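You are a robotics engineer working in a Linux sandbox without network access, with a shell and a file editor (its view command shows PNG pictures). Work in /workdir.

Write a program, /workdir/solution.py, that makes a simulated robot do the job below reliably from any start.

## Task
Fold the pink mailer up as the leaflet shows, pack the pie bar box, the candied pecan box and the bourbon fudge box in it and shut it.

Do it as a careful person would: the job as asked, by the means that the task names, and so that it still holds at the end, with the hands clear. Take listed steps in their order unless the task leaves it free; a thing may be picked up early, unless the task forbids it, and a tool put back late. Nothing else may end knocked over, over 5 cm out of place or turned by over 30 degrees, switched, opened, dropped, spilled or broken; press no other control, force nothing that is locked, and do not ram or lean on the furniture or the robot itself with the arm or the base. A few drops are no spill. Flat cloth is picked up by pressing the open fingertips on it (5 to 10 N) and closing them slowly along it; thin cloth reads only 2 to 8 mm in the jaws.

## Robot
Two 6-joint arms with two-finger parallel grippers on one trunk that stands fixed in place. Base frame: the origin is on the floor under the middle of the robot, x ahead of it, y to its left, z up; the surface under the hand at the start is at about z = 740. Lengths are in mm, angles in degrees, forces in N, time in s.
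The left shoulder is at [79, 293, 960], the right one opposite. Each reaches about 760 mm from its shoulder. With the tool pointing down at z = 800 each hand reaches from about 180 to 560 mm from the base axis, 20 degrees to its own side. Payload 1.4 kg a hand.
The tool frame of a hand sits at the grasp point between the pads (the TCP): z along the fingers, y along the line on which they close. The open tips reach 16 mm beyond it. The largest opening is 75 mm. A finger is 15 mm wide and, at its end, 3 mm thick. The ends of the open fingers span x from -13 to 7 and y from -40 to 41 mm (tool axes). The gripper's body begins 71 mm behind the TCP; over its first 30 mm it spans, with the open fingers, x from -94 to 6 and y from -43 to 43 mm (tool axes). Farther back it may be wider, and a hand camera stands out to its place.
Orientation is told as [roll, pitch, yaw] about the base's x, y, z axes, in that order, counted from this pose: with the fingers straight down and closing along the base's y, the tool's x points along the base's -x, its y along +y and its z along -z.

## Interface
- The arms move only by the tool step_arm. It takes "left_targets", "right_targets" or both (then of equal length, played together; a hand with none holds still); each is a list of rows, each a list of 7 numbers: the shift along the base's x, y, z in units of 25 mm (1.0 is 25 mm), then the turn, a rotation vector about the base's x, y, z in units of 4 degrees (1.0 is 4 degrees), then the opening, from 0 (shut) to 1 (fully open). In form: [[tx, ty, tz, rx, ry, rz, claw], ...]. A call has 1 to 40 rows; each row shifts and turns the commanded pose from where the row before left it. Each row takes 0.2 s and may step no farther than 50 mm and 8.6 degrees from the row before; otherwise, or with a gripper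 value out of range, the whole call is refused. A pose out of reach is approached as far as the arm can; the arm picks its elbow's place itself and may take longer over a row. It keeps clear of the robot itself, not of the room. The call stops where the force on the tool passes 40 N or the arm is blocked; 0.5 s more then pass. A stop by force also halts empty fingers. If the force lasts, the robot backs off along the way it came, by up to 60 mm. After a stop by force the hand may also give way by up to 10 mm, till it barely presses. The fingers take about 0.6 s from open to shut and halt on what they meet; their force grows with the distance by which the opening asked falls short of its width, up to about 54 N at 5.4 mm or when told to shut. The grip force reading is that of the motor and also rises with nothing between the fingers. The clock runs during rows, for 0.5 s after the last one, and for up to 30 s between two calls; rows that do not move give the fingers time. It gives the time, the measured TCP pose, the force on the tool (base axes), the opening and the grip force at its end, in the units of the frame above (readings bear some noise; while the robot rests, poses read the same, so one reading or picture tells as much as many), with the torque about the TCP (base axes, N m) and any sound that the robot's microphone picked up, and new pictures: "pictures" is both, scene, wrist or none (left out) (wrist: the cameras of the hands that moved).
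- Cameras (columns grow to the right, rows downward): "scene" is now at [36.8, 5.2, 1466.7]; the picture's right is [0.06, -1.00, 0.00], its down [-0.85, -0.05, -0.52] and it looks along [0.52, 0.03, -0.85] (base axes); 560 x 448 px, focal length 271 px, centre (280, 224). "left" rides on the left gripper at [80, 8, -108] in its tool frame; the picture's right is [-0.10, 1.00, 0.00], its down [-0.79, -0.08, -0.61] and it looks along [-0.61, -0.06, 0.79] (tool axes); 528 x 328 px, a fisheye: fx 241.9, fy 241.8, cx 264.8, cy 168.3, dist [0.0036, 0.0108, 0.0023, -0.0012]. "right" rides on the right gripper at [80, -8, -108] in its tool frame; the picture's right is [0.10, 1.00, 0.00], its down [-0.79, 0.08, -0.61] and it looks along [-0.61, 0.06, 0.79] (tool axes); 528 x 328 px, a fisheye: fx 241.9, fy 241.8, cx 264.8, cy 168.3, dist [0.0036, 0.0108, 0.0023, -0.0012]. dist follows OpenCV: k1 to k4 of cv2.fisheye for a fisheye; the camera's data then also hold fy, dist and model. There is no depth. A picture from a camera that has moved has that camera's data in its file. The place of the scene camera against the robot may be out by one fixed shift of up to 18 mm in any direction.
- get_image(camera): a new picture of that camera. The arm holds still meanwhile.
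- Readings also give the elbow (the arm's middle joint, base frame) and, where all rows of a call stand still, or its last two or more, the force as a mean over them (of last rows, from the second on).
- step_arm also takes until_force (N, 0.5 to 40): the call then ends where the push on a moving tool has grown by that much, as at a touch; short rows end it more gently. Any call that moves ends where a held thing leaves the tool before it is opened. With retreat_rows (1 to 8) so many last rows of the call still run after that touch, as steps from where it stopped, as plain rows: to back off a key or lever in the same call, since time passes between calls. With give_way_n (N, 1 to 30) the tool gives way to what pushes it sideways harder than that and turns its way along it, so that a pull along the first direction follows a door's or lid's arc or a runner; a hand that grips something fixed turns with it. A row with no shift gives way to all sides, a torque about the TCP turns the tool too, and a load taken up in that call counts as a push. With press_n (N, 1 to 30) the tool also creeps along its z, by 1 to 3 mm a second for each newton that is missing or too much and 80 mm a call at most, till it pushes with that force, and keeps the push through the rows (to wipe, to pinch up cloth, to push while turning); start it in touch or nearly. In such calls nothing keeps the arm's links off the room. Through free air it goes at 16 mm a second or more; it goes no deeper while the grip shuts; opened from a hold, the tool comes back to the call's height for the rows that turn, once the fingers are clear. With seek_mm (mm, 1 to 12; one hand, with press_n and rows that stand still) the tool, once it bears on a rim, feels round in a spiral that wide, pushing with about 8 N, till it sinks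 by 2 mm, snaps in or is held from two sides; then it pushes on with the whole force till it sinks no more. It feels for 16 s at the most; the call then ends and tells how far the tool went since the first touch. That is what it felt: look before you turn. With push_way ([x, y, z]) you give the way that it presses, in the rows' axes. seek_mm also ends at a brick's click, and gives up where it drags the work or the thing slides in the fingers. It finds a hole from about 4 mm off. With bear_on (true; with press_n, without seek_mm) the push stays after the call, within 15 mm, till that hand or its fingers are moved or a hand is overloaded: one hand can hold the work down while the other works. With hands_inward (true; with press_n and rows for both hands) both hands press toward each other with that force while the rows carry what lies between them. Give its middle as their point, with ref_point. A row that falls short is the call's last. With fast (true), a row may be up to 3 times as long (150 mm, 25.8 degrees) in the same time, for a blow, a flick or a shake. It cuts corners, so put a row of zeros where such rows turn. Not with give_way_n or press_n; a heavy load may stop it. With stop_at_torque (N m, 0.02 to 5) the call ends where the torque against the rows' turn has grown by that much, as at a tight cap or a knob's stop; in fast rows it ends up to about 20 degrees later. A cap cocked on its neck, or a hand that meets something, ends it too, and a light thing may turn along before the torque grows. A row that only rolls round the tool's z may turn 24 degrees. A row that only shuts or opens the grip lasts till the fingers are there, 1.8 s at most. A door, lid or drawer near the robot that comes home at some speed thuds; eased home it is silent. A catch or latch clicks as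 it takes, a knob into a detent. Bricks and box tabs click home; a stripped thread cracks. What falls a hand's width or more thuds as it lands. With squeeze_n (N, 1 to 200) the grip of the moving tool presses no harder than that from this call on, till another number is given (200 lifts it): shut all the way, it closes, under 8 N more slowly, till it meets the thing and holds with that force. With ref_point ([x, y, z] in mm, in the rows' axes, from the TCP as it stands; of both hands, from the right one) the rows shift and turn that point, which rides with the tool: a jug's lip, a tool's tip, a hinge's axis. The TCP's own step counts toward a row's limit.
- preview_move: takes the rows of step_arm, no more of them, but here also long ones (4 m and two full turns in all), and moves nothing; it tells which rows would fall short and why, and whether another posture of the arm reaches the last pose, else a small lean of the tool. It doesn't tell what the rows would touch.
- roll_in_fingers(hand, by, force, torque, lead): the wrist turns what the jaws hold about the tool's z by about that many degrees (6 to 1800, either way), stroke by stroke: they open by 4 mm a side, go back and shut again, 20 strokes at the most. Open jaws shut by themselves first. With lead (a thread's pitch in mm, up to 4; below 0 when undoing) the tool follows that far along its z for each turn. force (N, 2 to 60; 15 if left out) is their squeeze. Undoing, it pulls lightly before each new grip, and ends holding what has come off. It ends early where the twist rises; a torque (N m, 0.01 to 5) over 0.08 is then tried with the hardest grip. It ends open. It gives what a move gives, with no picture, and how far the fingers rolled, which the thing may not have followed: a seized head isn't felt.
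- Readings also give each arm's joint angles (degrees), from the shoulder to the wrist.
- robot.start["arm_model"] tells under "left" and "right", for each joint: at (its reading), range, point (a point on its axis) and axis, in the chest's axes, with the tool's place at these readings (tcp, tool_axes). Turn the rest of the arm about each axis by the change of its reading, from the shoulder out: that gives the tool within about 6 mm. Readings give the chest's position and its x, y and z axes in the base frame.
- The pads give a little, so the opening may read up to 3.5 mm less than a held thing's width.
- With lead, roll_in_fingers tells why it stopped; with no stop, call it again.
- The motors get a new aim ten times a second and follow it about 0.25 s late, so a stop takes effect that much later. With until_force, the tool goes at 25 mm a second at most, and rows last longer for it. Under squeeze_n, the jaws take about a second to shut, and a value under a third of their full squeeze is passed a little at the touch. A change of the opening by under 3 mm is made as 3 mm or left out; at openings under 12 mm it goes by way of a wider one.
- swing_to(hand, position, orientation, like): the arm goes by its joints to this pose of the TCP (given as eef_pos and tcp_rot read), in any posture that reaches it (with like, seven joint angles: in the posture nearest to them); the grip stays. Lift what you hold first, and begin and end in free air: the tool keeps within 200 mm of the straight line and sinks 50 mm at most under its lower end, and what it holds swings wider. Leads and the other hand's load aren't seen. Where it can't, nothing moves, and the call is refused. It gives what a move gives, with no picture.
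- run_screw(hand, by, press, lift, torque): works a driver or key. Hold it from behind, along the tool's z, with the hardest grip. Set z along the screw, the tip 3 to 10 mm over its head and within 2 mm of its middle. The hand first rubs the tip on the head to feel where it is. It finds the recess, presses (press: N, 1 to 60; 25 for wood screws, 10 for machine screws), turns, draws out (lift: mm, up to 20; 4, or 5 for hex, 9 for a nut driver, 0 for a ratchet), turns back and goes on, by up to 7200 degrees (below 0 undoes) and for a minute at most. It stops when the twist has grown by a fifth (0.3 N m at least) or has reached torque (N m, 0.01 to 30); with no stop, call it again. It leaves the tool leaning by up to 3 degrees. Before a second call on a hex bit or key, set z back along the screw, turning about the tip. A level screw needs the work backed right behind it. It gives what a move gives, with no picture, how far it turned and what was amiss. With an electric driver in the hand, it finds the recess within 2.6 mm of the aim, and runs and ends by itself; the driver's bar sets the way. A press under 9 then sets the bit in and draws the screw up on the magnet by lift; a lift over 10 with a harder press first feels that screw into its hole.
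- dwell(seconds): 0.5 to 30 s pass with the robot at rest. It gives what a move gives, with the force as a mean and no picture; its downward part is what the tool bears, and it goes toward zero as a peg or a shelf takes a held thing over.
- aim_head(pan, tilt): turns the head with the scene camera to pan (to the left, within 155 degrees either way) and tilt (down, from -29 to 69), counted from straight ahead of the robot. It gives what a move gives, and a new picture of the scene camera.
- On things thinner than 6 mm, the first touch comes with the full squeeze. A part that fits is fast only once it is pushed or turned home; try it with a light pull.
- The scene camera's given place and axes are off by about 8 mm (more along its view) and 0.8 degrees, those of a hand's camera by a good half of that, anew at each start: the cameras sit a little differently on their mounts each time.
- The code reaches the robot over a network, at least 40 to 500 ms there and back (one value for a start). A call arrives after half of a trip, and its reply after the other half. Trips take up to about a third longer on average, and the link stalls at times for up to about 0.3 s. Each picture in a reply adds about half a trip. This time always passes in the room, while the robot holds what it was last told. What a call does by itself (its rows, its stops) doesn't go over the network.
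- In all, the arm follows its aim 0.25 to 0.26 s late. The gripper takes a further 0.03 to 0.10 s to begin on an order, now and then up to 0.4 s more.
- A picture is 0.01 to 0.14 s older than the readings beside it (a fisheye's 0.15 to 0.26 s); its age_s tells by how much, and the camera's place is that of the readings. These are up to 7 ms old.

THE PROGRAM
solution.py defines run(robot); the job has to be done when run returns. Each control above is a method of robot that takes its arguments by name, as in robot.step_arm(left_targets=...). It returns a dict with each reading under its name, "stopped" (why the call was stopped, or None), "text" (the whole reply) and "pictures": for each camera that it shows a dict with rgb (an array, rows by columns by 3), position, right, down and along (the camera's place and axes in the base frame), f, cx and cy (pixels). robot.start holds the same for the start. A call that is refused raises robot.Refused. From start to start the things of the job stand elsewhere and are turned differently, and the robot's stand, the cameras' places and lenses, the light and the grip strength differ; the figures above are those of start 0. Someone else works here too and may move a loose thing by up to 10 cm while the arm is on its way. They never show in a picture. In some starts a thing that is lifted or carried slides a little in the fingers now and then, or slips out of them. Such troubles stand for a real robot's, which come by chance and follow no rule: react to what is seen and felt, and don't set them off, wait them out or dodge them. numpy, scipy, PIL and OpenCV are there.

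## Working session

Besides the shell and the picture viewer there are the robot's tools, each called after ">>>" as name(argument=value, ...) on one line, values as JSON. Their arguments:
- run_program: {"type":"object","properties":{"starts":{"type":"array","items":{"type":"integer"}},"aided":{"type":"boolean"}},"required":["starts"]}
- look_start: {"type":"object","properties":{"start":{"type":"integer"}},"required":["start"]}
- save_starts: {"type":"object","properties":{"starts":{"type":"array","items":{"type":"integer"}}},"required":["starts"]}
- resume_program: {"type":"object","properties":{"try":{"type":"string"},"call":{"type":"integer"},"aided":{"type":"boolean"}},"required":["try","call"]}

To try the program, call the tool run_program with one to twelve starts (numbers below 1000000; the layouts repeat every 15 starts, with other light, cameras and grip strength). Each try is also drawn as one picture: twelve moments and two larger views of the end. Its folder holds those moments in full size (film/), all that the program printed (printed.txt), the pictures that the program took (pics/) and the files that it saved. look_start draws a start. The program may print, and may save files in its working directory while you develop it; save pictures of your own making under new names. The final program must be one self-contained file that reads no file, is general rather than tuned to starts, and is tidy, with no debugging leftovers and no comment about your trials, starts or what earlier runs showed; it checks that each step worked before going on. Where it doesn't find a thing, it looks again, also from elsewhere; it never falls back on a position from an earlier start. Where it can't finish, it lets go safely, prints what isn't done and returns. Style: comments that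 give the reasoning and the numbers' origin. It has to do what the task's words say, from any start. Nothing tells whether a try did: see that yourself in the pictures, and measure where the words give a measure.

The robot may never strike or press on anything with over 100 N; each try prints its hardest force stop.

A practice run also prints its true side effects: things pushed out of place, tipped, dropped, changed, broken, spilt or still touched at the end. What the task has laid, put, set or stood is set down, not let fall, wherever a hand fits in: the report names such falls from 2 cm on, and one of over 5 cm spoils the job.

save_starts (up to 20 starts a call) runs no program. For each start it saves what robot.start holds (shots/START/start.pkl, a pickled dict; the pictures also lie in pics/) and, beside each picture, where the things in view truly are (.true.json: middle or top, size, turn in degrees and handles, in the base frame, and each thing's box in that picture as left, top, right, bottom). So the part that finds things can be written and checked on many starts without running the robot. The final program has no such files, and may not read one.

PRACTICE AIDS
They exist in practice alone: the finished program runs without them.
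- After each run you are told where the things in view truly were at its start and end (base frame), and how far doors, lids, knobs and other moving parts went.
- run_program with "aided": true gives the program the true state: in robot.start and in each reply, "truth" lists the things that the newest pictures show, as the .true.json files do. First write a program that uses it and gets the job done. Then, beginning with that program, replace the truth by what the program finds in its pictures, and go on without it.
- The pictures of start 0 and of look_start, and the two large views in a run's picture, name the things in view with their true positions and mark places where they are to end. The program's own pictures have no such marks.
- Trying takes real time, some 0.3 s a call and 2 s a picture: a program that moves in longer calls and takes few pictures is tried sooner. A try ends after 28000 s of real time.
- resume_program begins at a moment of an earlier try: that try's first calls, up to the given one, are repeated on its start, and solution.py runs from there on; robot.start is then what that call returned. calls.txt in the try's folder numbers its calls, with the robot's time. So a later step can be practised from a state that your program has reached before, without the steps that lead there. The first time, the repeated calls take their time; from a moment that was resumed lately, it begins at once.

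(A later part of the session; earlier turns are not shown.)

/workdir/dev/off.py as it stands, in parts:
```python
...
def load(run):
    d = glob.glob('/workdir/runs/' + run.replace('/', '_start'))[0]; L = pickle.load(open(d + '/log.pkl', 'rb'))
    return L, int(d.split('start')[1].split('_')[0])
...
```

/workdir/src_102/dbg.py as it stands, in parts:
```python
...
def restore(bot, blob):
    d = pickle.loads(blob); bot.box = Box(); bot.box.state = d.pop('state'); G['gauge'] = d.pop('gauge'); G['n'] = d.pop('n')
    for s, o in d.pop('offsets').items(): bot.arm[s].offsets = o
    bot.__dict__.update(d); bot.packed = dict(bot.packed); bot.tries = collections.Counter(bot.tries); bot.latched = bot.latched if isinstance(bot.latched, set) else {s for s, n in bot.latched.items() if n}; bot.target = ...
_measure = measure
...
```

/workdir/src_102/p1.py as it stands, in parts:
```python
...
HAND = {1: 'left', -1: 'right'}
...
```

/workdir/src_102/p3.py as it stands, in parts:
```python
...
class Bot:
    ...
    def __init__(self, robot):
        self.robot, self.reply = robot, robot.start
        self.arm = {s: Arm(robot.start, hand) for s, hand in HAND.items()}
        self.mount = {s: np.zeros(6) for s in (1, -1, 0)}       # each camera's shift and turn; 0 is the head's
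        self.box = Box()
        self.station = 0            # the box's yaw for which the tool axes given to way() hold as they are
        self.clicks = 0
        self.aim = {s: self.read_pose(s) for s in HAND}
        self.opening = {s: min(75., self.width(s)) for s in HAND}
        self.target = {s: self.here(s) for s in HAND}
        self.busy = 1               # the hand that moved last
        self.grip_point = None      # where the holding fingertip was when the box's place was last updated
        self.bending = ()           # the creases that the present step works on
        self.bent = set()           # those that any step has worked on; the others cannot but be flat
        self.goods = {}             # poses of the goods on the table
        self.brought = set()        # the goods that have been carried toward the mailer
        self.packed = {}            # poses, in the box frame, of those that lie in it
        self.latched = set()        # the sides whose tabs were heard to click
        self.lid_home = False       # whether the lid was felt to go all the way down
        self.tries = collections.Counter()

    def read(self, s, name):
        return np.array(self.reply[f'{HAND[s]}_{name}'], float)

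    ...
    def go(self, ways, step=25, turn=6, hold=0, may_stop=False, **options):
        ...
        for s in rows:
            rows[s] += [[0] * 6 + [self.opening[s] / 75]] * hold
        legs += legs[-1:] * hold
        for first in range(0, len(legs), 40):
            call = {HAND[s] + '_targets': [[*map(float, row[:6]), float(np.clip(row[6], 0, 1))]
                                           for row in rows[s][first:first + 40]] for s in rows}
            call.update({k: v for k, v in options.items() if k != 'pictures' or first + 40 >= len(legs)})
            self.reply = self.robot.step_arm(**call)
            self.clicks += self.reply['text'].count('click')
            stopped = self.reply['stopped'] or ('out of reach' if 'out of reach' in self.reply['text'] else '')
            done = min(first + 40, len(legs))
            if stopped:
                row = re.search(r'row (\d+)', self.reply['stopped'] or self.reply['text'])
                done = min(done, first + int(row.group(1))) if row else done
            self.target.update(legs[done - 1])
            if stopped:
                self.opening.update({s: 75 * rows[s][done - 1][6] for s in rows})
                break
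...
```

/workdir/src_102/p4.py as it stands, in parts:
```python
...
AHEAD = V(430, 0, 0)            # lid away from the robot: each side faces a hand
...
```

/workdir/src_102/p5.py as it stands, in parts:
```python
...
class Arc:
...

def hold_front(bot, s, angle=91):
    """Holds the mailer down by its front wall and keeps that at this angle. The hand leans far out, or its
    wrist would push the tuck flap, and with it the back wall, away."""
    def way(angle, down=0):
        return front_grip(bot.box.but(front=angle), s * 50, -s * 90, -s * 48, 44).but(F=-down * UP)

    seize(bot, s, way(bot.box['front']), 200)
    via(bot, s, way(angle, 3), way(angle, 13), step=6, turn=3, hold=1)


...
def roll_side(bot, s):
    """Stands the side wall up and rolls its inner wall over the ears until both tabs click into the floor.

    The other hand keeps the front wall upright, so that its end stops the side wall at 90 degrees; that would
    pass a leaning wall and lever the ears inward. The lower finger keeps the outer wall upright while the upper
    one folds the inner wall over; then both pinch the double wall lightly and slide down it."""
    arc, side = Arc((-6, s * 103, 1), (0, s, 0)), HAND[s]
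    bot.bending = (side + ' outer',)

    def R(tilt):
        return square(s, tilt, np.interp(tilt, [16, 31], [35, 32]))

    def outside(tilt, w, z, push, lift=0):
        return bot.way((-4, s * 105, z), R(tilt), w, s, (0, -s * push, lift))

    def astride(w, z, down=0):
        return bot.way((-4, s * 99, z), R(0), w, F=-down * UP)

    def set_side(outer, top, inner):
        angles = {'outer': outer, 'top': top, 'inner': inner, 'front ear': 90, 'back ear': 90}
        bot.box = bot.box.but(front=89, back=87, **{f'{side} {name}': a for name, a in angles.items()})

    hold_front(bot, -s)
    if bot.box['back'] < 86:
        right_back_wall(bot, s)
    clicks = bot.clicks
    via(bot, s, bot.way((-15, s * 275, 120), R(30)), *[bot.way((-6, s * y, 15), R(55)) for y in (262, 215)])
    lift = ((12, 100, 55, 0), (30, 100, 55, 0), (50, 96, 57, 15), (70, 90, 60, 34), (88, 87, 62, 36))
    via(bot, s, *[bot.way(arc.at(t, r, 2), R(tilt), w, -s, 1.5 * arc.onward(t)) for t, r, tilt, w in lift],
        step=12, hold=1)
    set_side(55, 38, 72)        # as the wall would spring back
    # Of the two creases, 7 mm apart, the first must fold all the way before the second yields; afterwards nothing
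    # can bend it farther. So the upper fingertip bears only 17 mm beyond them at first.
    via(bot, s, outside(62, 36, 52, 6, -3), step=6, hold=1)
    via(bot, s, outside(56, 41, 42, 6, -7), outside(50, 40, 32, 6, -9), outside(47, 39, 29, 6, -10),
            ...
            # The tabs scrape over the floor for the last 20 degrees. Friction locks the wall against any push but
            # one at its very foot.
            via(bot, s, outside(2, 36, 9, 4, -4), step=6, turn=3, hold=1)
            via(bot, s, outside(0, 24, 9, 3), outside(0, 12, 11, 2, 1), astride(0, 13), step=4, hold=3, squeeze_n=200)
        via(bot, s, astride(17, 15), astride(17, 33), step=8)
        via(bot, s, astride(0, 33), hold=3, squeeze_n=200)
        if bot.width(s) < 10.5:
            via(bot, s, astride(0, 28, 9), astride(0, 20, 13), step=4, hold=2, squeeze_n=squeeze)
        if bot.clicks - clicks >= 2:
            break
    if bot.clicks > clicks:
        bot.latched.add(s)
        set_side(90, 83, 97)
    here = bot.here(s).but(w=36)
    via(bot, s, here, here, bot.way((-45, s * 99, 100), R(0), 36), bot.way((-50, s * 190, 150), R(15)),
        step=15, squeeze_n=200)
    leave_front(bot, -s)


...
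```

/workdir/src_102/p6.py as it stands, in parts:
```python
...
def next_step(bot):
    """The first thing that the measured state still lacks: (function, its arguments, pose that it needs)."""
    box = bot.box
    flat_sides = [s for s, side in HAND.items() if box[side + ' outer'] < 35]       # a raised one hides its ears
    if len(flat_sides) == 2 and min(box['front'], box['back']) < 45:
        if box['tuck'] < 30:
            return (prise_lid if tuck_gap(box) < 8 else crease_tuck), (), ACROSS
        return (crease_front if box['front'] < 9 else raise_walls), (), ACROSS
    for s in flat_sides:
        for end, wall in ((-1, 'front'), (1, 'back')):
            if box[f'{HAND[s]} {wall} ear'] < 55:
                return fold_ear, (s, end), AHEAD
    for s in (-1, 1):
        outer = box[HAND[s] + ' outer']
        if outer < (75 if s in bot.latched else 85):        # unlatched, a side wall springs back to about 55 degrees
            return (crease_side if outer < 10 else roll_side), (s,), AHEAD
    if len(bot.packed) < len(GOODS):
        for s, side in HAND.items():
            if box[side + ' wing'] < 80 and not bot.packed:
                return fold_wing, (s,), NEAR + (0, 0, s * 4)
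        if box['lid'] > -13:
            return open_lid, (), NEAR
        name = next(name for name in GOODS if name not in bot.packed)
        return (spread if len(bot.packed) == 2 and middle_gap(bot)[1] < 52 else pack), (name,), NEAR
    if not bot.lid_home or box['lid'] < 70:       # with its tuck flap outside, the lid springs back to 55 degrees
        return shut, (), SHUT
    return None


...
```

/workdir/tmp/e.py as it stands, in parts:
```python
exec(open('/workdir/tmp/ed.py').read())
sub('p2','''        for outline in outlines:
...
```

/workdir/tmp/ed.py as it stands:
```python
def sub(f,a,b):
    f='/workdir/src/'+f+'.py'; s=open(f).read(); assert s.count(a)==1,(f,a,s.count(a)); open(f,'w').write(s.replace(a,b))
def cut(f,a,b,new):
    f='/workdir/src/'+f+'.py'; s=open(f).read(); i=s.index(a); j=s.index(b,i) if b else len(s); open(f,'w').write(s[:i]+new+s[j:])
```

>>> resume_program(try="104_start261", call=198, aided=true)

```text
start 261: the program ran to its end; ended at 688 s after 35 calls; force stops 0; side effects: none; picture: runs/108_start261/film.png
truly, at the start (base frame, mm): pink mailer middle [335.0, -20.0, 741.0], turned 25.0 degrees; pie bar box middle [303.0, 427.0, 750.0], turned 164.0 degrees; pink mailer inside top [334.0, -16.0, 743.0], turned 25.0 degrees; candied pecan box middle [474.0, 373.0, 750.0], turned -135.0 degrees; bourbon fudge box middle [305.0, -387.0, 750.0], turned -121.0 degrees; pink mailer left outer wall middle [213.0, -77.0, 741.0], turned to -0.0 degrees (shut 90.0, open 0.0); pink mailer left front ear middle [258.0, -159.0, 741.0], turned to -0.0 degrees (shut 90.0, open 0.0); pink mailer left wall top middle [181.0, -91.0, 741.0], turned to -0.0 degrees (shut 90.0, open 0.0); pink mailer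 right lid wing middle [360.0, 202.0, 741.0], turned to 0.0 degrees (shut 90.0, open 0.0); pink mailer front wall middle [375.0, -106.0, 741.0], turned to 0.0 degrees (shut 90.0, open 0.0); pink mailer left inner wall middle [150.0, -106.0, 741.0], turned to -0.0 degrees (shut 90.0, open 0.0); pink mailer left back ear middle [179.0, 12.0, 741.0], turned to 0.0 degrees (shut 90.0, open 0.0); pink mailer tuck flap middle [218.0, 234.0, 741.0], turned to -0.0 degrees (shut 90.0, open 0.0); pink mailer lid middle [256.0, 152.0, 741.0], turned to -0.0 degrees (shut 90.0, open 0.0); pink mailer back wall middle [295.0, 67.0, 741.0], turned to -0.0 degrees (shut 90.0, open 0.0); pink mailer right back ear middle [413.0, 120.0, 741.0], turned to 0.0 degrees (shut 90.0, open 0.0)
truly, at the end (base frame, mm): pink mailer middle [445.0, 5.0, 741.0], turned -89.0 degrees; pie bar box middle [303.0, 427.0, 750.0], turned 164.0 degrees; pink mailer inside top [449.0, 5.0, 743.0], turned -89.0 degrees; candied pecan box middle [383.0, 416.0, 750.0], turned -90.0 degrees; bourbon fudge box middle [394.0, -414.0, 750.0], turned -91.0 degrees; pink mailer left lid wing middle [519.0, 122.0, 868.0], turned to -1.1 degrees (shut 90.0, open 0.0); pink mailer right wall top middle [448.0, -138.0, 794.0], turned to 41.8 degrees (shut 90.0, open 0.0); pink mailer right lid wing middle [524.0, -109.0, 868.0], turned to -1.1 degrees (shut 90.0, open 0.0); pink mailer right inner wall middle [447.0, -108.0, 807.0], turned to 69.8 degrees (shut 90.0, open 0.0); pink mailer left inner wall middle [441.0, 209.0, 742.0], turned to 0.0 degrees (shut 90.0, open 0.0); pink mailer left wall top middle [441.0, 174.0, 742.0], turned to -0.1 degrees (shut 90.0, open 0.0); pink mailer right outer wall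 middle [447.0, -118.0, 766.0], turned to 51.6 degrees (shut 90.0, open 0.0); pink mailer left front ear middle [408.0, 105.0, 771.0], turned to 87.9 degrees (shut 90.0, open 0.0); pink mailer right front ear middle [412.0, -97.0, 771.0], turned to 88.4 degrees (shut 90.0, open 0.0); pink mailer left outer wall middle [442.0, 140.0, 742.0], turned to 0.2 degrees (shut 90.0, open 0.0); pink mailer left back ear middle [481.0, 109.0, 774.0], turned to 83.0 degrees (shut 90.0, open 0.0)
truly, parts that move: pink mailer left outer wall turns from 90 (shut) to 0 (open) degrees: -0 at the start, -0 to 0.4 on the way, 0.2 at the end; pink mailer left front ear turns from 90 (shut) to 0 (open) degrees: -0 at the start, -68 to 166.1 on the way, 87.9 at the end; pink mailer left wall top turns from 90 (shut) to 0 (open) degrees: -0 at the start, -0.2 to -0 on the way, -0.1 at the end; pink mailer right lid wing turns from 90 (shut) to 0 (open) degrees: 0 at the start, -4.3 to 0.2 on the way, -1.1 at the end; pink mailer front wall turns from 90 (shut) to 0 (open) degrees: 0 at the start, 0 to 159.5 on the way, 91.7 at the end; pink mailer left inner wall turns from 90 (shut) to 0 (open) degrees: -0 at the start, -0 to 0.2 on the way, 0 at the end; pink mailer left back ear turns from 90 (shut) to 0 (open) degrees: 0 at the start, -57.1 to 158.7 on the way, 83 at the end; pink mailer tuck flap turns from 90 (shut) to 0 (open) degrees: -0 at the start, -0 to 113.6 on the way, 57.4 at the end
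```

```bash
cd /workdir && cat > dev/rs.py <<'P'
# front/back wall and top/inner angles at each filmed moment of roll_side
import pickle,glob,sys
for d in sorted(glob.glob(f'runs/{sys.argv[1]}_start*/log.pkl')):
    print(d.split('/')[1])
    for r in pickle.load(open(d,'rb')):
        if str(r.get('tag','')).startswith('roll_side') and r.get('pictures'):
            T={t['name'][12:]:t.get('now') for t in r.get('truth',[])}
            print('  ',r['n'],r['tag'][10:],*[f'{a}{T[b]}' for a,b in (('fr','front wall'),('ba','back wall'),('Ro','right outer wall'),('Rt','right wall top'),('Ri','right inner wall'),('Lo','left outer wall'),('Lt','left wall top'),('Li','left inner wall')) if b in T and abs(T[b])>2],'w',r['left_width'],r['right_width'],'Fz',r['left_ft_force'][2],r['right_ft_force'][2],'click'*r['text'].count('click'))
P
python3 dev/rs.py 108
```

```text
108_start261
   209 1509 fr92.1 Ro90.0 Rt4.7 Ri4.2 w 2.5 36.8 Fz 11.2 2.5 
   210 1514 fr92.1 Ro90.4 Rt41.3 Ri10.2 w 2.5 36.9 Fz 12.3 3.3 
   211 1515 fr91.5 ba87.9 Ro90.4 Rt64.3 Ri44.3 w 2.5 39.6 Fz 2.4 2.8 
   212 1515 fr91.4 ba87.8 Ro90.0 Rt68.5 Ri56.7 w 2.5 37.4 Fz 11.7 7.2 
   213 1517 fr91.3 ba87.8 Ro90.0 Rt68.3 Ri53.5 w 2.5 48.8 Fz 11.7 -2.2 
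   215 1523 fr91.3 ba87.8 Ro88.2 Rt73.2 Ri82.3 w 2.5 34.8 Fz 1.9 0.4 
   216 1523 fr91.3 ba87.8 Ro88.1 Rt73.3 Ri81.7 w 2.5 35.1 Fz 11.0 2.1 
   217 1524 fr91.3 ba87.8 Ro90.0 Rt68.9 Ri111.1 w 2.5 8.5 Fz 12.1 -5.8 
   219 1526 fr91.4 ba86.2 Ro90.2 Rt66.7 Ri113.2 w 2.5 8.2 Fz 12.9 -0.2 
   220 1528 fr91.4 ba86.2 Ro90.1 Rt67.2 Ri112.7 w 2.5 9.2 Fz 12.8 17.0 
   222 1526 fr91.4 ba85.4 Ro90.3 Rt64.6 Ri115.2 w 2.5 8.4 Fz 10.9 -0.4 
   223 1528 fr91.4 ba85.4 Ro90.3 Rt65.3 Ri114.6 w 2.5 8.4 Fz 11.7 31.0 
   225 1526 fr91.4 ba85.1 Ro90.3 Rt63.2 Ri116.6 w 2.5 8.2 Fz 13.2 0.0 
   226 1528 fr91.4 ba85.1 Ro90.3 Rt65.2 Ri114.7 w 2.5 9.2 Fz 13.1 15.6 
   228 1526 fr91.4 ba84.8 Ro90.3 Rt63.2 Ri116.6 w 2.5 8.2 Fz 12.4 -0.1 
   229 1528 fr91.4 ba84.8 Ro90.4 Rt63.9 Ri115.9 w 2.5 8.7 Fz 11.7 27.9 
```

```bash
cd /workdir && grep -n "hold_front" src/*.py && python3 - <<'P'
exec(open('/workdir/tmp/ed.py').read())
sub('p5',"def hold_front(bot, s, angle=91):","def hold_front(bot, s, angle=89):")
sub('p5',"""    The other hand keeps the front wall upright, so that its end stops the side wall at 90 degrees; that would
    pass a leaning wall and lever the ears inward. The lower finger keeps the outer wall upright while the upper
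    one folds the inner wall over; then both pinch the double wall lightly and slide down it.\"\"\"""",
"""    The other hand keeps the front wall just short of upright. If that leans out, the side wall passes its end and
    levers the ears inward; if it leans in by over a degree, the side wall's top strip lands on its edge.
    The lower finger keeps the outer wall upright while the upper one folds the inner wall over; then both pinch
    the double wall lightly and slide down it.\"\"\"""")
sub('p6',"""        if outer < (75 if s in bot.latched else 85):        # unlatched, a side wall springs back to about 55 degrees
""","""        # Unlatched, a side wall mostly springs back to 55 degrees, but friction may also keep it standing.
        if outer < 75 or s not in bot.latched:
""")
P
grep "^==" runs/108_start261/trace.txt | cut -c1-170
./mk "CHEAT=False; FILM=('roll_side',); FILM_CAMS='both'; STOP=lambda b: b.tries['roll_side',-1]>=3 or -1 in b.latched" 108/261 233; echo built
```

```text
src/p5.py:63:def hold_front(bot, s, angle=91):
src/p5.py:221:        hold_front(bot, -s, w)
src/p5.py:291:    hold_front(bot, -s)
src/p5.py:332:    hold_front(bot, -1)
== 199  M[440,4,1] Lfe88 Lbe83 Rfe87 Rbe82 Rou20 | m0.92 e[-2,-0,-0]
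== 233 roll_side[-1] M[445,5,1] fr91 ba85 Lfe88 Lbe83 Rfe88 Rbe90 Rou52 Rto42 Rin70 | m0.96 e[-2,-2,0]
built
```

>>> resume_program(try="108_start261", call=233, aided=true)

```text
start 261: the program ran to its end; ended at 865 s after 60 calls; force stops 1, the hardest at 42 N; side effects: none; picture: runs/109_start261/film.png
truly, at the start (base frame, mm): pink mailer middle [335.0, -20.0, 741.0], turned 25.0 degrees; pie bar box middle [303.0, 427.0, 750.0], turned 164.0 degrees; pink mailer inside top [334.0, -16.0, 743.0], turned 25.0 degrees; candied pecan box middle [474.0, 373.0, 750.0], turned -135.0 degrees; bourbon fudge box middle [305.0, -387.0, 750.0], turned -121.0 degrees; pink mailer left outer wall middle [213.0, -77.0, 741.0], turned to -0.0 degrees (shut 90.0, open 0.0); pink mailer left front ear middle [258.0, -159.0, 741.0], turned to -0.0 degrees (shut 90.0, open 0.0); pink mailer left wall top middle [181.0, -91.0, 741.0], turned to -0.0 degrees (shut 90.0, open 0.0); pink mailer right lid wing middle [360.0, 202.0, 741.0], turned to 0.0 degrees (shut 90.0, open 0.0); pink mailer front wall middle [375.0, -106.0, 741.0], turned to 0.0 degrees (shut 90.0, open 0.0); pink mailer left inner wall middle [150.0, -106.0, 741.0], turned to -0.0 degrees (shut 90.0, open 0.0); pink mailer left back ear middle [179.0, 12.0, 741.0], turned to 0.0 degrees (shut 90.0, open 0.0); pink mailer tuck flap middle [218.0, 234.0, 741.0], turned to -0.0 degrees (shut 90.0, open 0.0); pink mailer lid middle [256.0, 152.0, 741.0], turned to -0.0 degrees (shut 90.0, open 0.0); pink mailer back wall middle [295.0, 67.0, 741.0], turned to -0.0 degrees (shut 90.0, open 0.0); pink mailer right back ear middle [413.0, 120.0, 741.0], turned to 0.0 degrees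 (shut 90.0, open 0.0)
truly, at the end (base frame, mm): pink mailer middle [460.0, 15.0, 741.0], turned -87.0 degrees; pie bar box middle [303.0, 427.0, 750.0], turned 164.0 degrees; pink mailer inside top [464.0, 15.0, 743.0], turned -87.0 degrees; candied pecan box middle [383.0, 416.0, 750.0], turned -90.0 degrees; bourbon fudge box middle [394.0, -414.0, 750.0], turned -91.0 degrees; pink mailer left lid wing middle [525.0, 134.0, 868.0], turned to -0.9 degrees (shut 90.0, open 0.0); pink mailer right wall top middle [468.0, -131.0, 791.0], turned to 41.8 degrees (shut 90.0, open 0.0); pink mailer right lid wing middle [537.0, -97.0, 868.0], turned to -0.9 degrees (shut 90.0, open 0.0); pink mailer right inner wall middle [466.0, -102.0, 806.0], turned to 69.8 degrees (shut 90.0, open 0.0); pink mailer left inner wall middle [449.0, 219.0, 742.0], turned to 0.0 degrees (shut 90.0, open 0.0); pink mailer left front ear middle [417.0, 114.0, 773.0], turned to 87.7 degrees (shut 90.0, open 0.0); pink mailer left wall top middle [451.0, 185.0, 742.0], turned to -0.1 degrees (shut 90.0, open 0.0); pink mailer right outer wall middle [467.0, -110.0, 765.0], turned to 47.3 degrees (shut 90.0, open 0.0); pink mailer left outer wall middle [453.0, 150.0, 742.0], turned to 0.3 degrees (shut 90.0, open 0.0); pink mailer left back ear middle [491.0, 120.0, 773.0], turned to 82.9 degrees (shut 90.0, open 0.0); pink mailer right front ear middle [427.0, -81.0, 773.0], turned to 100.7 degrees (shut 90.0, open 0.0)
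truly, parts that move: pink mailer left outer wall turns from 90 (shut) to 0 (open) degrees: -0 at the start, -0 to 0.6 on the way, 0.3 at the end; pink mailer left front ear turns from 90 (shut) to 0 (open) degrees: -0 at the start, -0 to 87.9 on the way, 87.7 at the end; pink mailer left wall top turns from 90 (shut) to 0 (open) degrees: -0 at the start, -0.1 to -0 on the way, -0.1 at the end; pink mailer right lid wing turns from 90 (shut) to 0 (open) degrees: 0 at the start, -1.2 to 0 on the way, -0.9 at the end; pink mailer front wall turns from 90 (shut) to 0 (open) degrees: 0 at the start, 0 to 92.1 on the way, 86.4 at the end; pink mailer left inner wall turns from 90 (shut) to 0 (open) degrees: -0 at the start, -0 to -0 on the way, 0 at the end; pink mailer left back ear turns from 90 (shut) to 0 (open) degrees: 0 at the start, 0 to 83.2 on the way, 82.9 at the end; pink mailer tuck flap turns from 90 (shut) to 0 (open) degrees: -0 at the start, -0 to 57.4 on the way, 57.1 at the end
  ! 284 roll_side:1519 stopped in row 5 (right hand): the force on the tool passed its limit at 42 N (the readings are from
  FAILED 284 roll_side[-1] FAILED stopped in row 5 (right hand): the force on the tool passed its limit
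```

```bash
cd /workdir && python3 dev/rs.py 109; grep "^==" runs/109_start261/trace.txt | cut -c1-170
```

```text
109_start261
   245 1510 fr88.9 Ro74.5 Rt41.8 Ri69.7 w 2.5 36.8 Fz 13.4 3.1 
   246 1515 fr88.9 Ro90.4 Rt41.7 Ri69.6 w 2.5 36.9 Fz 13.0 2.2 
   247 1516 fr88.9 ba85.4 Ro90.4 Rt60.2 Ri76.0 w 2.5 39.8 Fz 13.1 9.8 
   248 1518 fr91.1 ba85.1 Ro85.8 Rt46.9 Ri83.6 w 2.5 51.4 Fz 13.6 1.0 
   251 1524 fr89.2 ba85.1 Ro87.8 Rt53.0 Ri99.2 w 2.5 37.4 Fz 4.3 0.7 
   252 1524 fr89.6 ba85.1 Ro87.9 Rt53.8 Ri99.5 w 2.5 35.5 Fz 20.0 4.2 
   253 1525 fr89.8 ba85.0 Ro90.2 Rt64.3 Ri115.5 w 2.5 8.5 Fz 18.4 -5.9 
   255 1527 fr91.3 ba84.4 Ro90.3 Rt63.0 Ri116.8 w 2.5 8.2 Fz 18.0 -0.3 
   256 1529 fr89.7 ba84.4 Ro90.4 Rt70.9 Ri109.2 w 2.5 9.2 Fz 18.5 17.2 
   258 1527 fr91.3 ba84.0 Ro90.3 Rt63.3 Ri116.5 w 2.5 8.2 Fz 17.8 0.0 
   259 1529 fr89.7 ba84.0 Ro90.4 Rt69.6 Ri110.4 w 2.5 9.0 Fz 17.9 26.0 
   261 1527 fr90.9 ba83.8 Ro90.3 Rt63.9 Ri115.9 w 2.5 8.2 Fz 16.9 -0.4 
   262 1529 fr89.7 ba83.8 Ro90.4 Rt70.8 Ri109.3 w 2.5 9.2 Fz 17.3 17.4 
   264 1527 fr91.3 ba83.5 Ro90.3 Rt62.9 Ri116.8 w 2.5 8.2 Fz 17.5 -0.4 
   265 1529 fr89.7 ba83.5 Ro90.3 Rt63.5 Ri116.3 w 2.5 8.5 Fz 17.9 26.7 
   280 1510 fr84.8 Ro30.1 Rt48.5 Ri73.9 w 2.5 36.8 Fz 7.8 3.8 
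   281 1515 fr85.4 Ro56.3 Rt49.9 Ri69.7 w 2.5 36.4 Fz 9.0 10.6 
   282 1516 fr86.7 Ro68.9 Rt62.9 Ri51.7 w 2.5 40.0 Fz 9.3 26.7 
   283 1518 fr86.8 Ro85.0 Rt55.5 Ri49.6 w 2.5 48.8 Fz 8.7 26.5 
== 235  M[445,5,1] Lfe88 Lbe83 Rfe88 Rou52 Rto42 Rin70 | m0.96 e[-2,-2,0] Rto+6
== 270 roll_side[-1] M[444,6,1] fr90 ba84 Lfe88 Lbe83 Rfe88 Rbe89 Rou52 Rto42 Rin70 | m0.90 e[-1,-2,0] Rto+42
== 293 roll_side[-1] FAILED M[460,15,3] fr87 ba84 Lfe88 Lbe83 Rfe101 Rbe89 Rou47 Rto42 Rin70 | m0.93 e[-1,-2,0] Rfe-11 Rto+8
```

```bash
cd /workdir && for r in 075_start4 081_start0 082_start10 083_start8 084_start3; do echo $r $(grep -h "def hold_front" runs/$r/solution.py); done; ./mk "CHEAT=False; FILM=('roll_side',); FILM_CAMS='both'; STOP=lambda b: b.tries['roll_side',1]>=1 or b.tries['roll_side',-1]>len(b.latched); _hf=hold_front; hold_front=lambda bot,s,angle=86: _hf(bot,s,angle)" 104/261 198; echo built
```

```text
075_start4 def hold_front(bot, s):
081_start0 def hold_front(bot, s):
082_start10 def hold_front(bot, s):
083_start8 def hold_front(bot, s):
084_start3 def hold_front(bot, s):
built
```

>>> resume_program(try="104_start261", call=198, aided=true)

```text
start 261: the program ran to its end; ended at 738 s after 55 calls; force stops 0; side effects: none; picture: runs/110_start261/film.png
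truly, at the start (base frame, mm): pink mailer middle [335.0, -20.0, 741.0], turned 25.0 degrees; pie bar box middle [303.0, 427.0, 750.0], turned 164.0 degrees; pink mailer inside top [334.0, -16.0, 743.0], turned 25.0 degrees; candied pecan box middle [474.0, 373.0, 750.0], turned -135.0 degrees; bourbon fudge box middle [305.0, -387.0, 750.0], turned -121.0 degrees; pink mailer left outer wall middle [213.0, -77.0, 741.0], turned to -0.0 degrees (shut 90.0, open 0.0); pink mailer left front ear middle [258.0, -159.0, 741.0], turned to -0.0 degrees (shut 90.0, open 0.0); pink mailer left wall top middle [181.0, -91.0, 741.0], turned to -0.0 degrees (shut 90.0, open 0.0); pink mailer right lid wing middle [360.0, 202.0, 741.0], turned to 0.0 degrees (shut 90.0, open 0.0); pink mailer front wall middle [375.0, -106.0, 741.0], turned to 0.0 degrees (shut 90.0, open 0.0); pink mailer left inner wall middle [150.0, -106.0, 741.0], turned to -0.0 degrees (shut 90.0, open 0.0); pink mailer left back ear middle [179.0, 12.0, 741.0], turned to 0.0 degrees (shut 90.0, open 0.0); pink mailer tuck flap middle [218.0, 234.0, 741.0], turned to -0.0 degrees (shut 90.0, open 0.0); pink mailer lid middle [256.0, 152.0, 741.0], turned to -0.0 degrees (shut 90.0, open 0.0); pink mailer back wall middle [295.0, 67.0, 741.0], turned to -0.0 degrees (shut 90.0, open 0.0); pink mailer right back ear middle [413.0, 120.0, 741.0], turned to 0.0 degrees (shut 90.0, open 0.0)
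truly, at the end (base frame, mm): pink mailer middle [441.0, 2.0, 741.0], turned -89.0 degrees; pie bar box middle [303.0, 427.0, 750.0], turned 164.0 degrees; pink mailer inside top [445.0, 3.0, 743.0], turned -89.0 degrees; candied pecan box middle [383.0, 416.0, 750.0], turned -90.0 degrees; bourbon fudge box middle [394.0, -414.0, 750.0], turned -91.0 degrees; pink mailer left lid wing middle [506.0, 120.0, 868.0], turned to -1.0 degrees (shut 90.0, open 0.0); pink mailer right lid wing middle [511.0, -111.0, 868.0], turned to -1.0 degrees (shut 90.0, open 0.0); pink mailer right wall top middle [443.0, -98.0, 805.0], turned to 84.6 degrees (shut 90.0, open 0.0); pink mailer left wall top middle [439.0, 103.0, 805.0], turned to 83.6 degrees (shut 90.0, open 0.0); pink mailer right outer wall middle [443.0, -101.0, 773.0], turned to 89.6 degrees (shut 90.0, open 0.0); pink mailer left outer wall middle [439.0, 106.0, 773.0], turned to 89.6 degrees (shut 90.0, open 0.0); pink mailer right inner wall middle [443.0, -94.0, 774.0], turned to 94.7 degrees (shut 90.0, open 0.0); pink mailer left inner wall middle [439.0, 99.0, 774.0], turned to 95.7 degrees (shut 90.0, open 0.0); pink mailer tuck flap middle [489.0, 4.0, 947.0], turned to 52.7 degrees (shut 90.0, open 0.0); pink mailer lid middle [508.0, 4.0, 867.0], turned to -1.5 degrees (shut 90.0, open 0.0); pink mailer front wall middle [376.0, 1.0, 773.0], turned to 88.9 degrees (shut 90.0, open 0.0)
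truly, parts that move: pink mailer left outer wall turns from 90 (shut) to 0 (open) degrees: -0 at the start, -0 to 90.4 on the way, 89.6 at the end; pink mailer left front ear turns from 90 (shut) to 0 (open) degrees: -0 at the start, -0 to 90.7 on the way, 89.6 at the end; pink mailer left wall top turns from 90 (shut) to 0 (open) degrees: -0 at the start, -0.1 to 99.7 on the way, 83.6 at the end; pink mailer right lid wing turns from 90 (shut) to 0 (open) degrees: 0 at the start, -1.2 to 0 on the way, -1 at the end; pink mailer front wall turns from 90 (shut) to 0 (open) degrees: 0 at the start, 0 to 91.2 on the way, 88.9 at the end; pink mailer left inner wall turns from 90 (shut) to 0 (open) degrees: -0 at the start, -0 to 110.3 on the way, 95.7 at the end; pink mailer left back ear turns from 90 (shut) to 0 (open) degrees: 0 at the start, 0 to 90.1 on the way, 90 at the end; pink mailer tuck flap turns from 90 (shut) to 0 (open) degrees: -0 at the start, -0 to 57.4 on the way, 52.7 at the end
```

```bash
cd /workdir && python3 dev/rs.py 110; grep "^==" runs/110_start261/trace.txt | cut -c1-170
```

```text
110_start261
   209 1510 fr85.8 Ro89.1 Rt4.8 Ri4.2 w 2.5 36.8 Fz 9.4 2.0 
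   210 1515 fr85.8 Ro90.4 Rt41.5 Ri10.7 w 2.5 36.8 Fz 10.9 4.9 
   211 1516 fr86.0 ba88.1 Ro90.4 Rt99.2 Ri17.0 w 2.5 39.0 Fz 10.9 8.7 
   212 1518 fr86.1 ba88.1 Ro90.4 Rt99.3 Ri16.7 w 2.5 48.9 Fz 11.6 -2.0 
   215 1524 fr86.2 ba88.1 Ro90.3 Rt98.7 Ri54.1 w 2.5 37.4 Fz 1.0 1.1 
   216 1524 fr86.2 ba88.1 Ro90.2 Rt98.7 Ri55.3 w 2.5 35.9 Fz 13.3 2.2 
   217 1525 fr86.3 ba87.4 Ro89.9 Rt71.2 Ri108.9 w 2.5 8.5 Fz 13.4 -5.7 
   219 1527 fr86.4 ba87.4 Ro90.0 Rt79.9 Ri100.4 w 2.5 8.5 Fz 13.9 -0.5 clickclick
   220 1529 fr86.5 ba87.9 Ro90.2 Rt83.8 Ri96.6 w 2.5 9.4 Fz 14.1 16.3 
   238 1510 fr90.2 Ro89.6 Rt84.4 Ri94.9 Lo87.8 Lt4.2 Li3.6 w 36.6 2.5 Fz 2.4 8.7 
   239 1515 fr90.0 ba88.3 Ro89.6 Rt84.4 Ri94.9 Lo90.4 Lt39.6 Li9.1 w 36.4 2.5 Fz 3.7 11.8 
   240 1516 fr87.9 ba88.4 Ro89.6 Rt84.5 Ri94.8 Lo90.4 Lt99.7 Li16.0 w 39.3 2.5 Fz 4.2 10.8 
   241 1518 fr87.6 ba88.4 Ro89.6 Rt84.5 Ri94.8 Lo90.4 Lt99.1 Li11.6 w 50.2 2.5 Fz -0.8 11.7 
   243 1524 fr87.3 ba88.4 Ro89.6 Rt84.5 Ri94.8 Lo90.4 Lt99.3 Li54.9 w 35.1 2.5 Fz 0.2 0.8 
   244 1524 fr87.2 ba88.4 Ro89.6 Rt84.5 Ri94.8 Lo90.4 Lt99.2 Li54.9 w 35.2 2.5 Fz 3.5 12.5 
   245 1525 fr86.7 ba87.0 Ro89.6 Rt84.5 Ri94.8 Lo90.0 Lt69.7 Li110.3 w 8.5 2.5 Fz -4.4 12.7 
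   247 1527 fr86.8 Ro89.6 Rt84.5 Ri94.8 Lo89.9 Lt70.2 Li109.8 w 8.5 2.5 Fz 0.0 13.1 
   248 1529 fr86.5 ba88.8 Ro89.6 Rt84.6 Ri94.7 Lo89.7 Lt83.2 Li97.1 w 9.4 2.5 Fz 17.2 12.0 clickclick
== 199  M[440,4,1] Lfe88 Lbe83 Rfe87 Rbe82 Rou20 | m0.90 e[-2,-0,-0] Lbe+12
== 225 roll_side[-1] M[440,5,1] fr86 ba88 tu57 Lfe88 Lbe83 Rfe90 Rbe90 Rou90 Rto84 Rin95 | m0.89 e[-1,-1,0] Lbe+11
== 232 crease_side[1] M[441,6,1] fr86 ba88 tu53 Lfe87 Lbe83 Lou22 Rfe90 Rbe90 Rou90 Rto84 Rin95 | m0.92 e[-2,-2,0] Lbe+10
== 253 roll_side[1] M[441,2,1] fr89 ba89 tu53 Lfe90 Lbe90 Lou90 Lto84 Lin96 Rfe90 Rbe90 Rou90 Rto85 Rin95 | m0.88 e[-2,-1,0]
```

```bash
cd /workdir && python3 - <<'P'
exec(open('/workdir/tmp/ed.py').read())
sub('p5',"def hold_front(bot, s, angle=89):","def hold_front(bot, s, angle=88.5):")
sub('p5',"""    The other hand keeps the front wall just short of upright. If that leans out, the side wall passes its end and
    levers the ears inward; if it leans in by over a degree, the side wall's top strip lands on its edge.
""","""    The other hand keeps the front wall just short of upright. If that leans far out, the side wall passes its end
    and levers the ears inward; if it leans in by over a degree, the side wall's top strip lands on its edge.
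""")
sub('p3',"        self.clicks = 0\n","")
sub('p3',"        self.latched = set()        # the sides whose tabs were heard to click\n","        self.clicks = collections.Counter()     # the clicks heard while each crease was worked on\n")
sub('p3',"            self.clicks += self.reply['text'].count('click')\n","            self.clicks.update(self.bending * self.reply['text'].count('click'))\n")
sub('p5',"""    bot.bending = (side + ' outer',)

    def R(tilt):""","""    crease = side + ' outer'
    bot.bending = (crease,)

    def R(tilt):""")
sub('p5',"    clicks = bot.clicks\n","    clicks = bot.clicks[crease]\n")
sub('p5',"""        if bot.clicks - clicks >= 2:
            break
    if bot.clicks > clicks:
        bot.latched.add(s)
        set_side(90, 83, 97)
""","""        if bot.clicks[crease] - clicks >= 2:
            break
    if bot.clicks[crease]:
        set_side(90, 83, 97)
""")
sub('p6',"""        outer = box[HAND[s] + ' outer']
        # Unlatched, a side wall mostly springs back to 55 degrees, but friction may also keep it standing.
        if outer < 75 or s not in bot.latched:
            return (crease_side if outer < 10 else roll_side), (s,), AHEAD""","""        # Unlatched, a side wall mostly springs back to 55 degrees, but friction may also keep it standing.
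        crease = HAND[s] + ' outer'
        if box[crease] < 75 or not bot.clicks[crease]:
            return (crease_side if box[crease] < 10 else roll_side), (s,), AHEAD""")
sub('dbg',"bot.latched = bot.latched if isinstance(bot.latched, set) else {s for s, n in bot.latched.items() if n}; ","bot.clicks = bot.clicks if isinstance(bot.clicks, dict) else collections.Counter({HAND[s] + ' outer': 2 for s in bot.latched}); ")
P
grep -n "latched\|clicks\|bot.bending = " src/p*.py | cut -c1-140; grep -n "latched\|click" dev/dry2.py; grep -h "passed its limit" runs/09[0-9]_*/trace.txt runs/10[0-4]_*/trace.txt | grep -v "^ " | cut -c1-170
```

```text
src/p3.py:30:        self.clicks = collections.Counter()     # the clicks heard while each crease was worked on
src/p3.py:97:            self.clicks.update(self.bending * self.reply['text'].count('click'))
src/p5.py:86:    bot.bending = ('lid',)
src/p5.py:113:    bot.bending = ('tuck', 'lid')
src/p5.py:142:    bot.bending = ('front', 'back', 'lid')
src/p5.py:161:    bot.bending = ('front', 'back', 'lid', 'tuck')
src/p5.py:209:    bot.bending = (name, wall)
src/p5.py:240:    bot.bending = (HAND[s] + ' outer',)
src/p5.py:278:    bot.bending = (crease,)
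src/p5.py:296:    clicks = bot.clicks[crease]
src/p5.py:319:        if bot.clicks[crease] - clicks >= 2:
src/p5.py:321:    if bot.clicks[crease]:
src/p5.py:331:    bot.bending = ('lid', 'tuck')
src/p5.py:347:    bot.bending = (name, 'lid')
src/p5.py:453:    bot.bending = ('lid', 'tuck')
src/p6.py:18:        # Unlatched, a side wall mostly springs back to 55 degrees, but friction may also keep it standing.
src/p6.py:20:        if box[crease] < 75 or not bot.clicks[crease]:
src/p6.py:50:        bot.station, bot.bending = pose[2], ()
50:        r = dict(s.r); r['text'] = 'click click' if kw.get('squeeze_n') == 13 else ''; r['stopped'] = None
72 drag:1095 l[225,112,2]F[3,-3,3]w0 r[-72,-64,3]F[0,-0,3]w0 stopped in row 26 (left hand): the force on the tool passed its limit at 40 N (the readings are from after th
187 roll_side:1450 l[-51,59,44]F[0,5,4]w3 r[34,-63,60]F[-2,-4,10]w42 stopped in row 9 (right hand): the force on the tool passed its limit at 41 N (the readings are from 
228 right_back_wall:1407 l[-61,49,46]F[-0,-0,2]w2 r[42,-129,74]F[1,2,-1]w34 stopped in row 18 (right hand): the force on the tool passed its limit at 40 N (the readings a
250 roll_side:1450 l[-53,57,46]F[-2,3,2]w2 r[27,-62,61]F[-0,-2,5]w58 stopped in row 8 (right hand): the force on the tool passed its limit at 42 N (the readings are from 
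292 roll_side:1450 l[-58,58,44]F[-1,4,2]w3 r[42,-62,67]F[0,-3,7]w46 stopped in row 9 (right hand): the force on the tool passed its limit at 43 N (the readings are from a
334 roll_side:1450 l[-52,55,46]F[1,3,2]w2 r[25,-63,61]F[-0,-1,5]w59 stopped in row 8 (right hand): the force on the tool passed its limit at 41 N (the readings are from a
376 roll_side:1450 l[-56,58,43]F[-2,5,7]w3 r[41,-61,65]F[-2,-4,6]w48 stopped in row 9 (right hand): the force on the tool passed its limit at 47 N (the readings are from 
```

```bash
cd /workdir && ./mk "" && OMP_NUM_THREADS=1 timeout 500 python3 dev/dry2.py 2 q 2>&1 | tail -8 | cut -c1-220; ./mk final && cp solution.py final_111.py && cp -r src src_111 && awk 'length>120' solution.py | wc -l; python3 -m py_compile solution.py
```

```text
   park bou 596,-369,220 27 -> 500,-415,0
   park can 446,277,241 27 -> 380,415,0
   park pie 298,241,-20 4 -> 500,415,0
  ! crease_tuck:1339 ARMS 27@12 /13
time 819 calls 307
0
```

>>> run_program(starts=[262,263,264,265,266,267,268,269,270,271,272,273])

```text
start 262: the program ran to its end; ended at 1002 s after 334 calls; force stops 0; side effects: none; picture: runs/111_start262/film.png
truly, at the start (base frame, mm): pink mailer middle [439.0, 204.0, 741.0], turned -107.0 degrees; pie bar box middle [289.0, 407.0, 750.0], turned -24.0 degrees; pink mailer inside top [442.0, 203.0, 743.0], turned -107.0 degrees; candied pecan box middle [604.0, 511.0, 750.0], turned -102.0 degrees; bourbon fudge box middle [612.0, -177.0, 750.0], turned 111.0 degrees; pink mailer right front ear middle [310.0, 110.0, 741.0], turned to -0.0 degrees (shut 90.0, open 0.0); pink mailer right inner wall middle [377.0, 10.0, 741.0], turned to 0.0 degrees (shut 90.0, open 0.0); pink mailer right wall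 top middle [388.0, 42.0, 741.0], turned to 0.0 degrees (shut 90.0, open 0.0); pink mailer right outer wall middle [398.0, 76.0, 741.0], turned to 0.0 degrees (shut 90.0, open 0.0); pink mailer front wall middle [348.0, 233.0, 741.0], turned to 0.0 degrees (shut 90.0, open 0.0); pink mailer left front ear middle [387.0, 355.0, 741.0], turned to -0.0 degrees (shut 90.0, open 0.0); pink mailer right back ear middle [490.0, 54.0, 741.0], turned to 0.0 degrees (shut 90.0, open 0.0); pink mailer left outer wall middle [479.0, 333.0, 741.0], turned to 0.0 degrees (shut 90.0, open 0.0); pink mailer left wall top middle [489.0, 367.0, 741.0], turned to 0.0 degrees (shut 90.0, open 0.0); pink mailer left inner wall middle [500.0, 399.0, 741.0], turned to 0.0 degrees (shut 90.0, open 0.0); pink mailer back wall middle [530.0, 176.0, 741.0], turned to -0.0 degrees (shut 90.0, open 0.0)
truly, at the end (base frame, mm): pink mailer front wall middle [394.0, 104.0, 773.0], turned to 89.2 degrees (shut 90.0, open 0.0); pink mailer lid middle [400.0, 39.0, 802.0], turned to 90.9 degrees (shut 90.0, open 0.0); pink mailer left wall top middle [500.0, 49.0, 805.0], turned to 84.2 degrees (shut 90.0, open 0.0); pink mailer right wall top middle [300.0, 30.0, 805.0], turned to 82.4 degrees (shut 90.0, open 0.0); pink mailer back wall middle [406.0, -24.0, 773.0], turned to 91.2 degrees (shut 90.0, open 0.0); pink mailer left inner wall middle [496.0, 49.0, 774.0], turned to 95.1 degrees (shut 90.0, open 0.0); pink mailer right inner wall middle [304.0, 30.0, 774.0], turned to 96.9 degrees (shut 90.0, open 0.0); pink mailer left outer wall middle [503.0, 49.0, 773.0], turned to 89.6 degrees (shut 90.0, open 0.0); pink mailer right outer wall middle [297.0, 30.0, 773.0], turned to 89.6 degrees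 (shut 90.0, open 0.0)
truly, parts that move: pink mailer right front ear turns from 90 (shut) to 0 (open) degrees: -0 at the start, -68.8 to 165.8 on the way, 89.6 at the end; pink mailer right inner wall turns from 90 (shut) to 0 (open) degrees: 0 at the start, 0 to 110.2 on the way, 96.9 at the end; pink mailer right wall top turns from 90 (shut) to 0 (open) degrees: 0 at the start, 0 to 99.2 on the way, 82.4 at the end; pink mailer right outer wall turns from 90 (shut) to 0 (open) degrees: 0 at the start, -0.1 to 90.5 on the way, 89.6 at the end; pink mailer front wall turns from 90 (shut) to 0 (open) degrees: 0 at the start, 0 to 159.5 on the way, 89.2 at the end; pink mailer left front ear turns from 90 (shut) to 0 (open) degrees: -0 at the start, -68.8 to 165.9 on the way, 89.6 at the end; pink mailer right back ear turns from 90 (shut) to 0 (open) degrees: 0 at the start, -52.2 to 155 on the way, 89.6 at the end; pink mailer left outer wall turns from 90 (shut) to 0 (open) degrees: 0 at the start, -0.1 to 90.4 on the way, 89.6 at the end

start 263: the program ran to its end; ended at 1128 s after 360 calls; force stops 0; side effects: none; picture: runs/111_start263/film.png
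truly, at the start (base frame, mm): pink mailer middle [437.0, -52.0, 741.0], turned -42.0 degrees; pie bar box middle [237.0, 274.0, 750.0], turned 157.0 degrees; pink mailer inside top [440.0, -49.0, 743.0], turned -42.0 degrees; candied pecan box middle [506.0, 309.0, 750.0], turned 3.0 degrees; bourbon fudge box middle [277.0, -392.0, 750.0], turned -134.0 degrees; pink mailer left inner wall middle [285.0, 84.0, 741.0], turned to 0.0 degrees (shut 90.0, open 0.0); pink mailer left wall top middle [310.0, 61.0, 741.0], turned to 0.0 degrees (shut 90.0, open 0.0); pink mailer left outer wall middle [336.0, 38.0, 741.0], turned to 0.0 degrees (shut 90.0, open 0.0); pink mailer left back ear middle [404.0, 104.0, 741.0], turned to 0.0 degrees (shut 90.0, open 0.0); pink mailer left front ear middle [278.0, -37.0, 741.0], turned to -0.0 degrees (shut 90.0, open 0.0); pink mailer front wall middle [374.0, -123.0, 741.0], turned to 0.0 degrees (shut 90.0, open 0.0); pink mailer left lid wing middle [478.0, 167.0, 741.0], turned to 0.0 degrees (shut 90.0, open 0.0); pink mailer back wall middle [501.0, 19.0, 741.0], turned to -0.0 degrees (shut 90.0, open 0.0); pink mailer right front ear middle [470.0, -208.0, 741.0], turned to -0.0 degrees (shut 90.0, open 0.0); pink mailer lid middle [563.0, 89.0, 741.0], turned to 0.0 degrees (shut 90.0, open 0.0); pink mailer right outer wall middle [538.0, -142.0, 741.0], turned to 0.0 degrees (shut 90.0, open 0.0)
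truly, at the end (base frame, mm): pink mailer front wall middle [387.0, 100.0, 773.0], turned to 89.2 degrees (shut 90.0, open 0.0); pink mailer lid middle [391.0, 36.0, 802.0], turned to 90.9 degrees (shut 90.0, open 0.0); pink mailer left wall top middle [491.0, 43.0, 805.0], turned to 83.7 degrees (shut 90.0, open 0.0); pink mailer right wall top middle [291.0, 29.0, 805.0], turned to 83.2 degrees (shut 90.0, open 0.0); pink mailer left inner wall middle [488.0, 43.0, 774.0], turned to 95.6 degrees (shut 90.0, open 0.0); pink mailer back wall middle [396.0, -27.0, 773.0], turned to 91.2 degrees (shut 90.0, open 0.0); pink mailer left outer wall middle [495.0, 43.0, 773.0], turned to 89.6 degrees (shut 90.0, open 0.0); pink mailer right inner wall middle [295.0, 29.0, 774.0], turned to 96.1 degrees (shut 90.0, open 0.0); pink mailer right outer wall middle [288.0, 28.0, 773.0], turned to 89.6 degrees (shut 90.0, open 0.0)
truly, parts that move: pink mailer left inner wall turns from 90 (shut) to 0 (open) degrees: 0 at the start, 0 to 104.8 on the way, 95.6 at the end; pink mailer left wall top turns from 90 (shut) to 0 (open) degrees: 0 at the start, -0.1 to 99.6 on the way, 83.7 at the end; pink mailer left outer wall turns from 90 (shut) to 0 (open) degrees: 0 at the start, -0.1 to 90.4 on the way, 89.6 at the end; pink mailer left back ear turns from 90 (shut) to 0 (open) degrees: 0 at the start, -48.3 to 154 on the way, 89.6 at the end; pink mailer left front ear turns from 90 (shut) to 0 (open) degrees: -0 at the start, -68.1 to 166.2 on the way, 89.6 at the end; pink mailer front wall turns from 90 (shut) to 0 (open) degrees: 0 at the start, 0 to 159.1 on the way, 89.2 at the end; pink mailer left lid wing turns from 90 (shut) to 0 (open) degrees: 0 at the start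, -0.1 to 172 on the way, 95.1 at the end; pink mailer back wall turns from 90 (shut) to 0 (open) degrees: -0 at the start, -2.4 to 153.8 on the way, 91.2 at the end

start 264: the program ran to its end; ended at 1108 s after 362 calls; force stops 0; side effects: none; picture: runs/111_start264/film.png
truly, at the start (base frame, mm): pink mailer middle [412.0, -146.0, 741.0], turned -37.0 degrees; pie bar box middle [375.0, 321.0, 750.0], turned 17.0 degrees; pink mailer inside top [414.0, -143.0, 743.0], turned -37.0 degrees; candied pecan box middle [476.0, 441.0, 750.0], turned -13.0 degrees; bourbon fudge box middle [409.0, -345.0, 750.0], turned 44.0 degrees; pink mailer left outer wall middle [304.0, -65.0, 741.0], turned to 0.0 degrees (shut 90.0, open 0.0); pink mailer left back ear middle [366.0, 6.0, 741.0], turned to 0.0 degrees (shut 90.0, open 0.0); pink mailer left front ear middle [252.0, -144.0, 741.0], turned to -0.0 degrees (shut 90.0, open 0.0); pink mailer left lid wing middle [434.0, 75.0, 741.0], turned to 0.0 degrees (shut 90.0, open 0.0); pink mailer left wall top middle [276.0, -44.0, 741.0], turned to 0.0 degrees (shut 90.0, open 0.0); pink mailer front wall middle [354.0, -222.0, 741.0], turned to 0.0 degrees (shut 90.0, open 0.0); pink mailer left inner wall middle [249.0, -24.0, 741.0], turned to 0.0 degrees (shut 90.0, open 0.0); pink mailer back wall middle [469.0, -70.0, 741.0], turned to -0.0 degrees (shut 90.0, open 0.0); pink mailer lid middle [526.0, 5.0, 741.0], turned to 0.0 degrees (shut 90.0, open 0.0); pink mailer right front ear middle [458.0, -299.0, 741.0], turned to -0.0 degrees (shut 90.0, open 0.0); pink mailer right outer wall middle [520.0, -228.0, 741.0], turned to 0.0 degrees (shut 90.0, open 0.0)
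truly, at the end (base frame, mm): pink mailer front wall middle [395.0, 102.0, 773.0], turned to 89.2 degrees (shut 90.0, open 0.0); pink mailer lid middle [401.0, 37.0, 802.0], turned to 90.9 degrees (shut 90.0, open 0.0); pink mailer left wall top middle [501.0, 47.0, 805.0], turned to 83.9 degrees (shut 90.0, open 0.0); pink mailer right wall top middle [301.0, 28.0, 805.0], turned to 82.8 degrees (shut 90.0, open 0.0); pink mailer right lid wing middle [311.0, 29.0, 779.0], turned to 94.2 degrees (shut 90.0, open 0.0); pink mailer back wall middle [407.0, -26.0, 773.0], turned to 91.2 degrees (shut 90.0, open 0.0); pink mailer left inner wall middle [497.0, 46.0, 774.0], turned to 95.4 degrees (shut 90.0, open 0.0); pink mailer right inner wall middle [305.0, 29.0, 774.0], turned to 96.5 degrees (shut 90.0, open 0.0); pink mailer left outer wall middle [504.0, 47.0, 773.0], turned to 89.6 degrees (shut 90.0, open 0.0); pink mailer right outer wall middle [298.0, 28.0, 773.0], turned to 89.6 degrees (shut 90.0, open 0.0)
truly, parts that move: pink mailer left outer wall turns from 90 (shut) to 0 (open) degrees: 0 at the start, 0 to 90.4 on the way, 89.6 at the end; pink mailer left back ear turns from 90 (shut) to 0 (open) degrees: 0 at the start, -56.7 to 156.8 on the way, 89.6 at the end; pink mailer left front ear turns from 90 (shut) to 0 (open) degrees: -0 at the start, -70.8 to 165.5 on the way, 89.6 at the end; pink mailer left lid wing turns from 90 (shut) to 0 (open) degrees: 0 at the start, -3.7 to 172 on the way, 95.3 at the end; pink mailer left wall top turns from 90 (shut) to 0 (open) degrees: 0 at the start, -0.1 to 99.8 on the way, 83.9 at the end; pink mailer front wall turns from 90 (shut) to 0 (open) degrees: 0 at the start, 0 to 160.1 on the way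, 89.2 at the end; pink mailer left inner wall turns from 90 (shut) to 0 (open) degrees: 0 at the start, 0 to 109.1 on the way, 95.4 at the end; pink mailer back wall turns from 90 (shut) to 0 (open) degrees: -0 at the start, -0.8 to 156.1 on the way, 91.2 at the end

start 265: the program ran to its end; ended at 1152 s after 346 calls; force stops 0; side effects: none; picture: runs/111_start265/film.png
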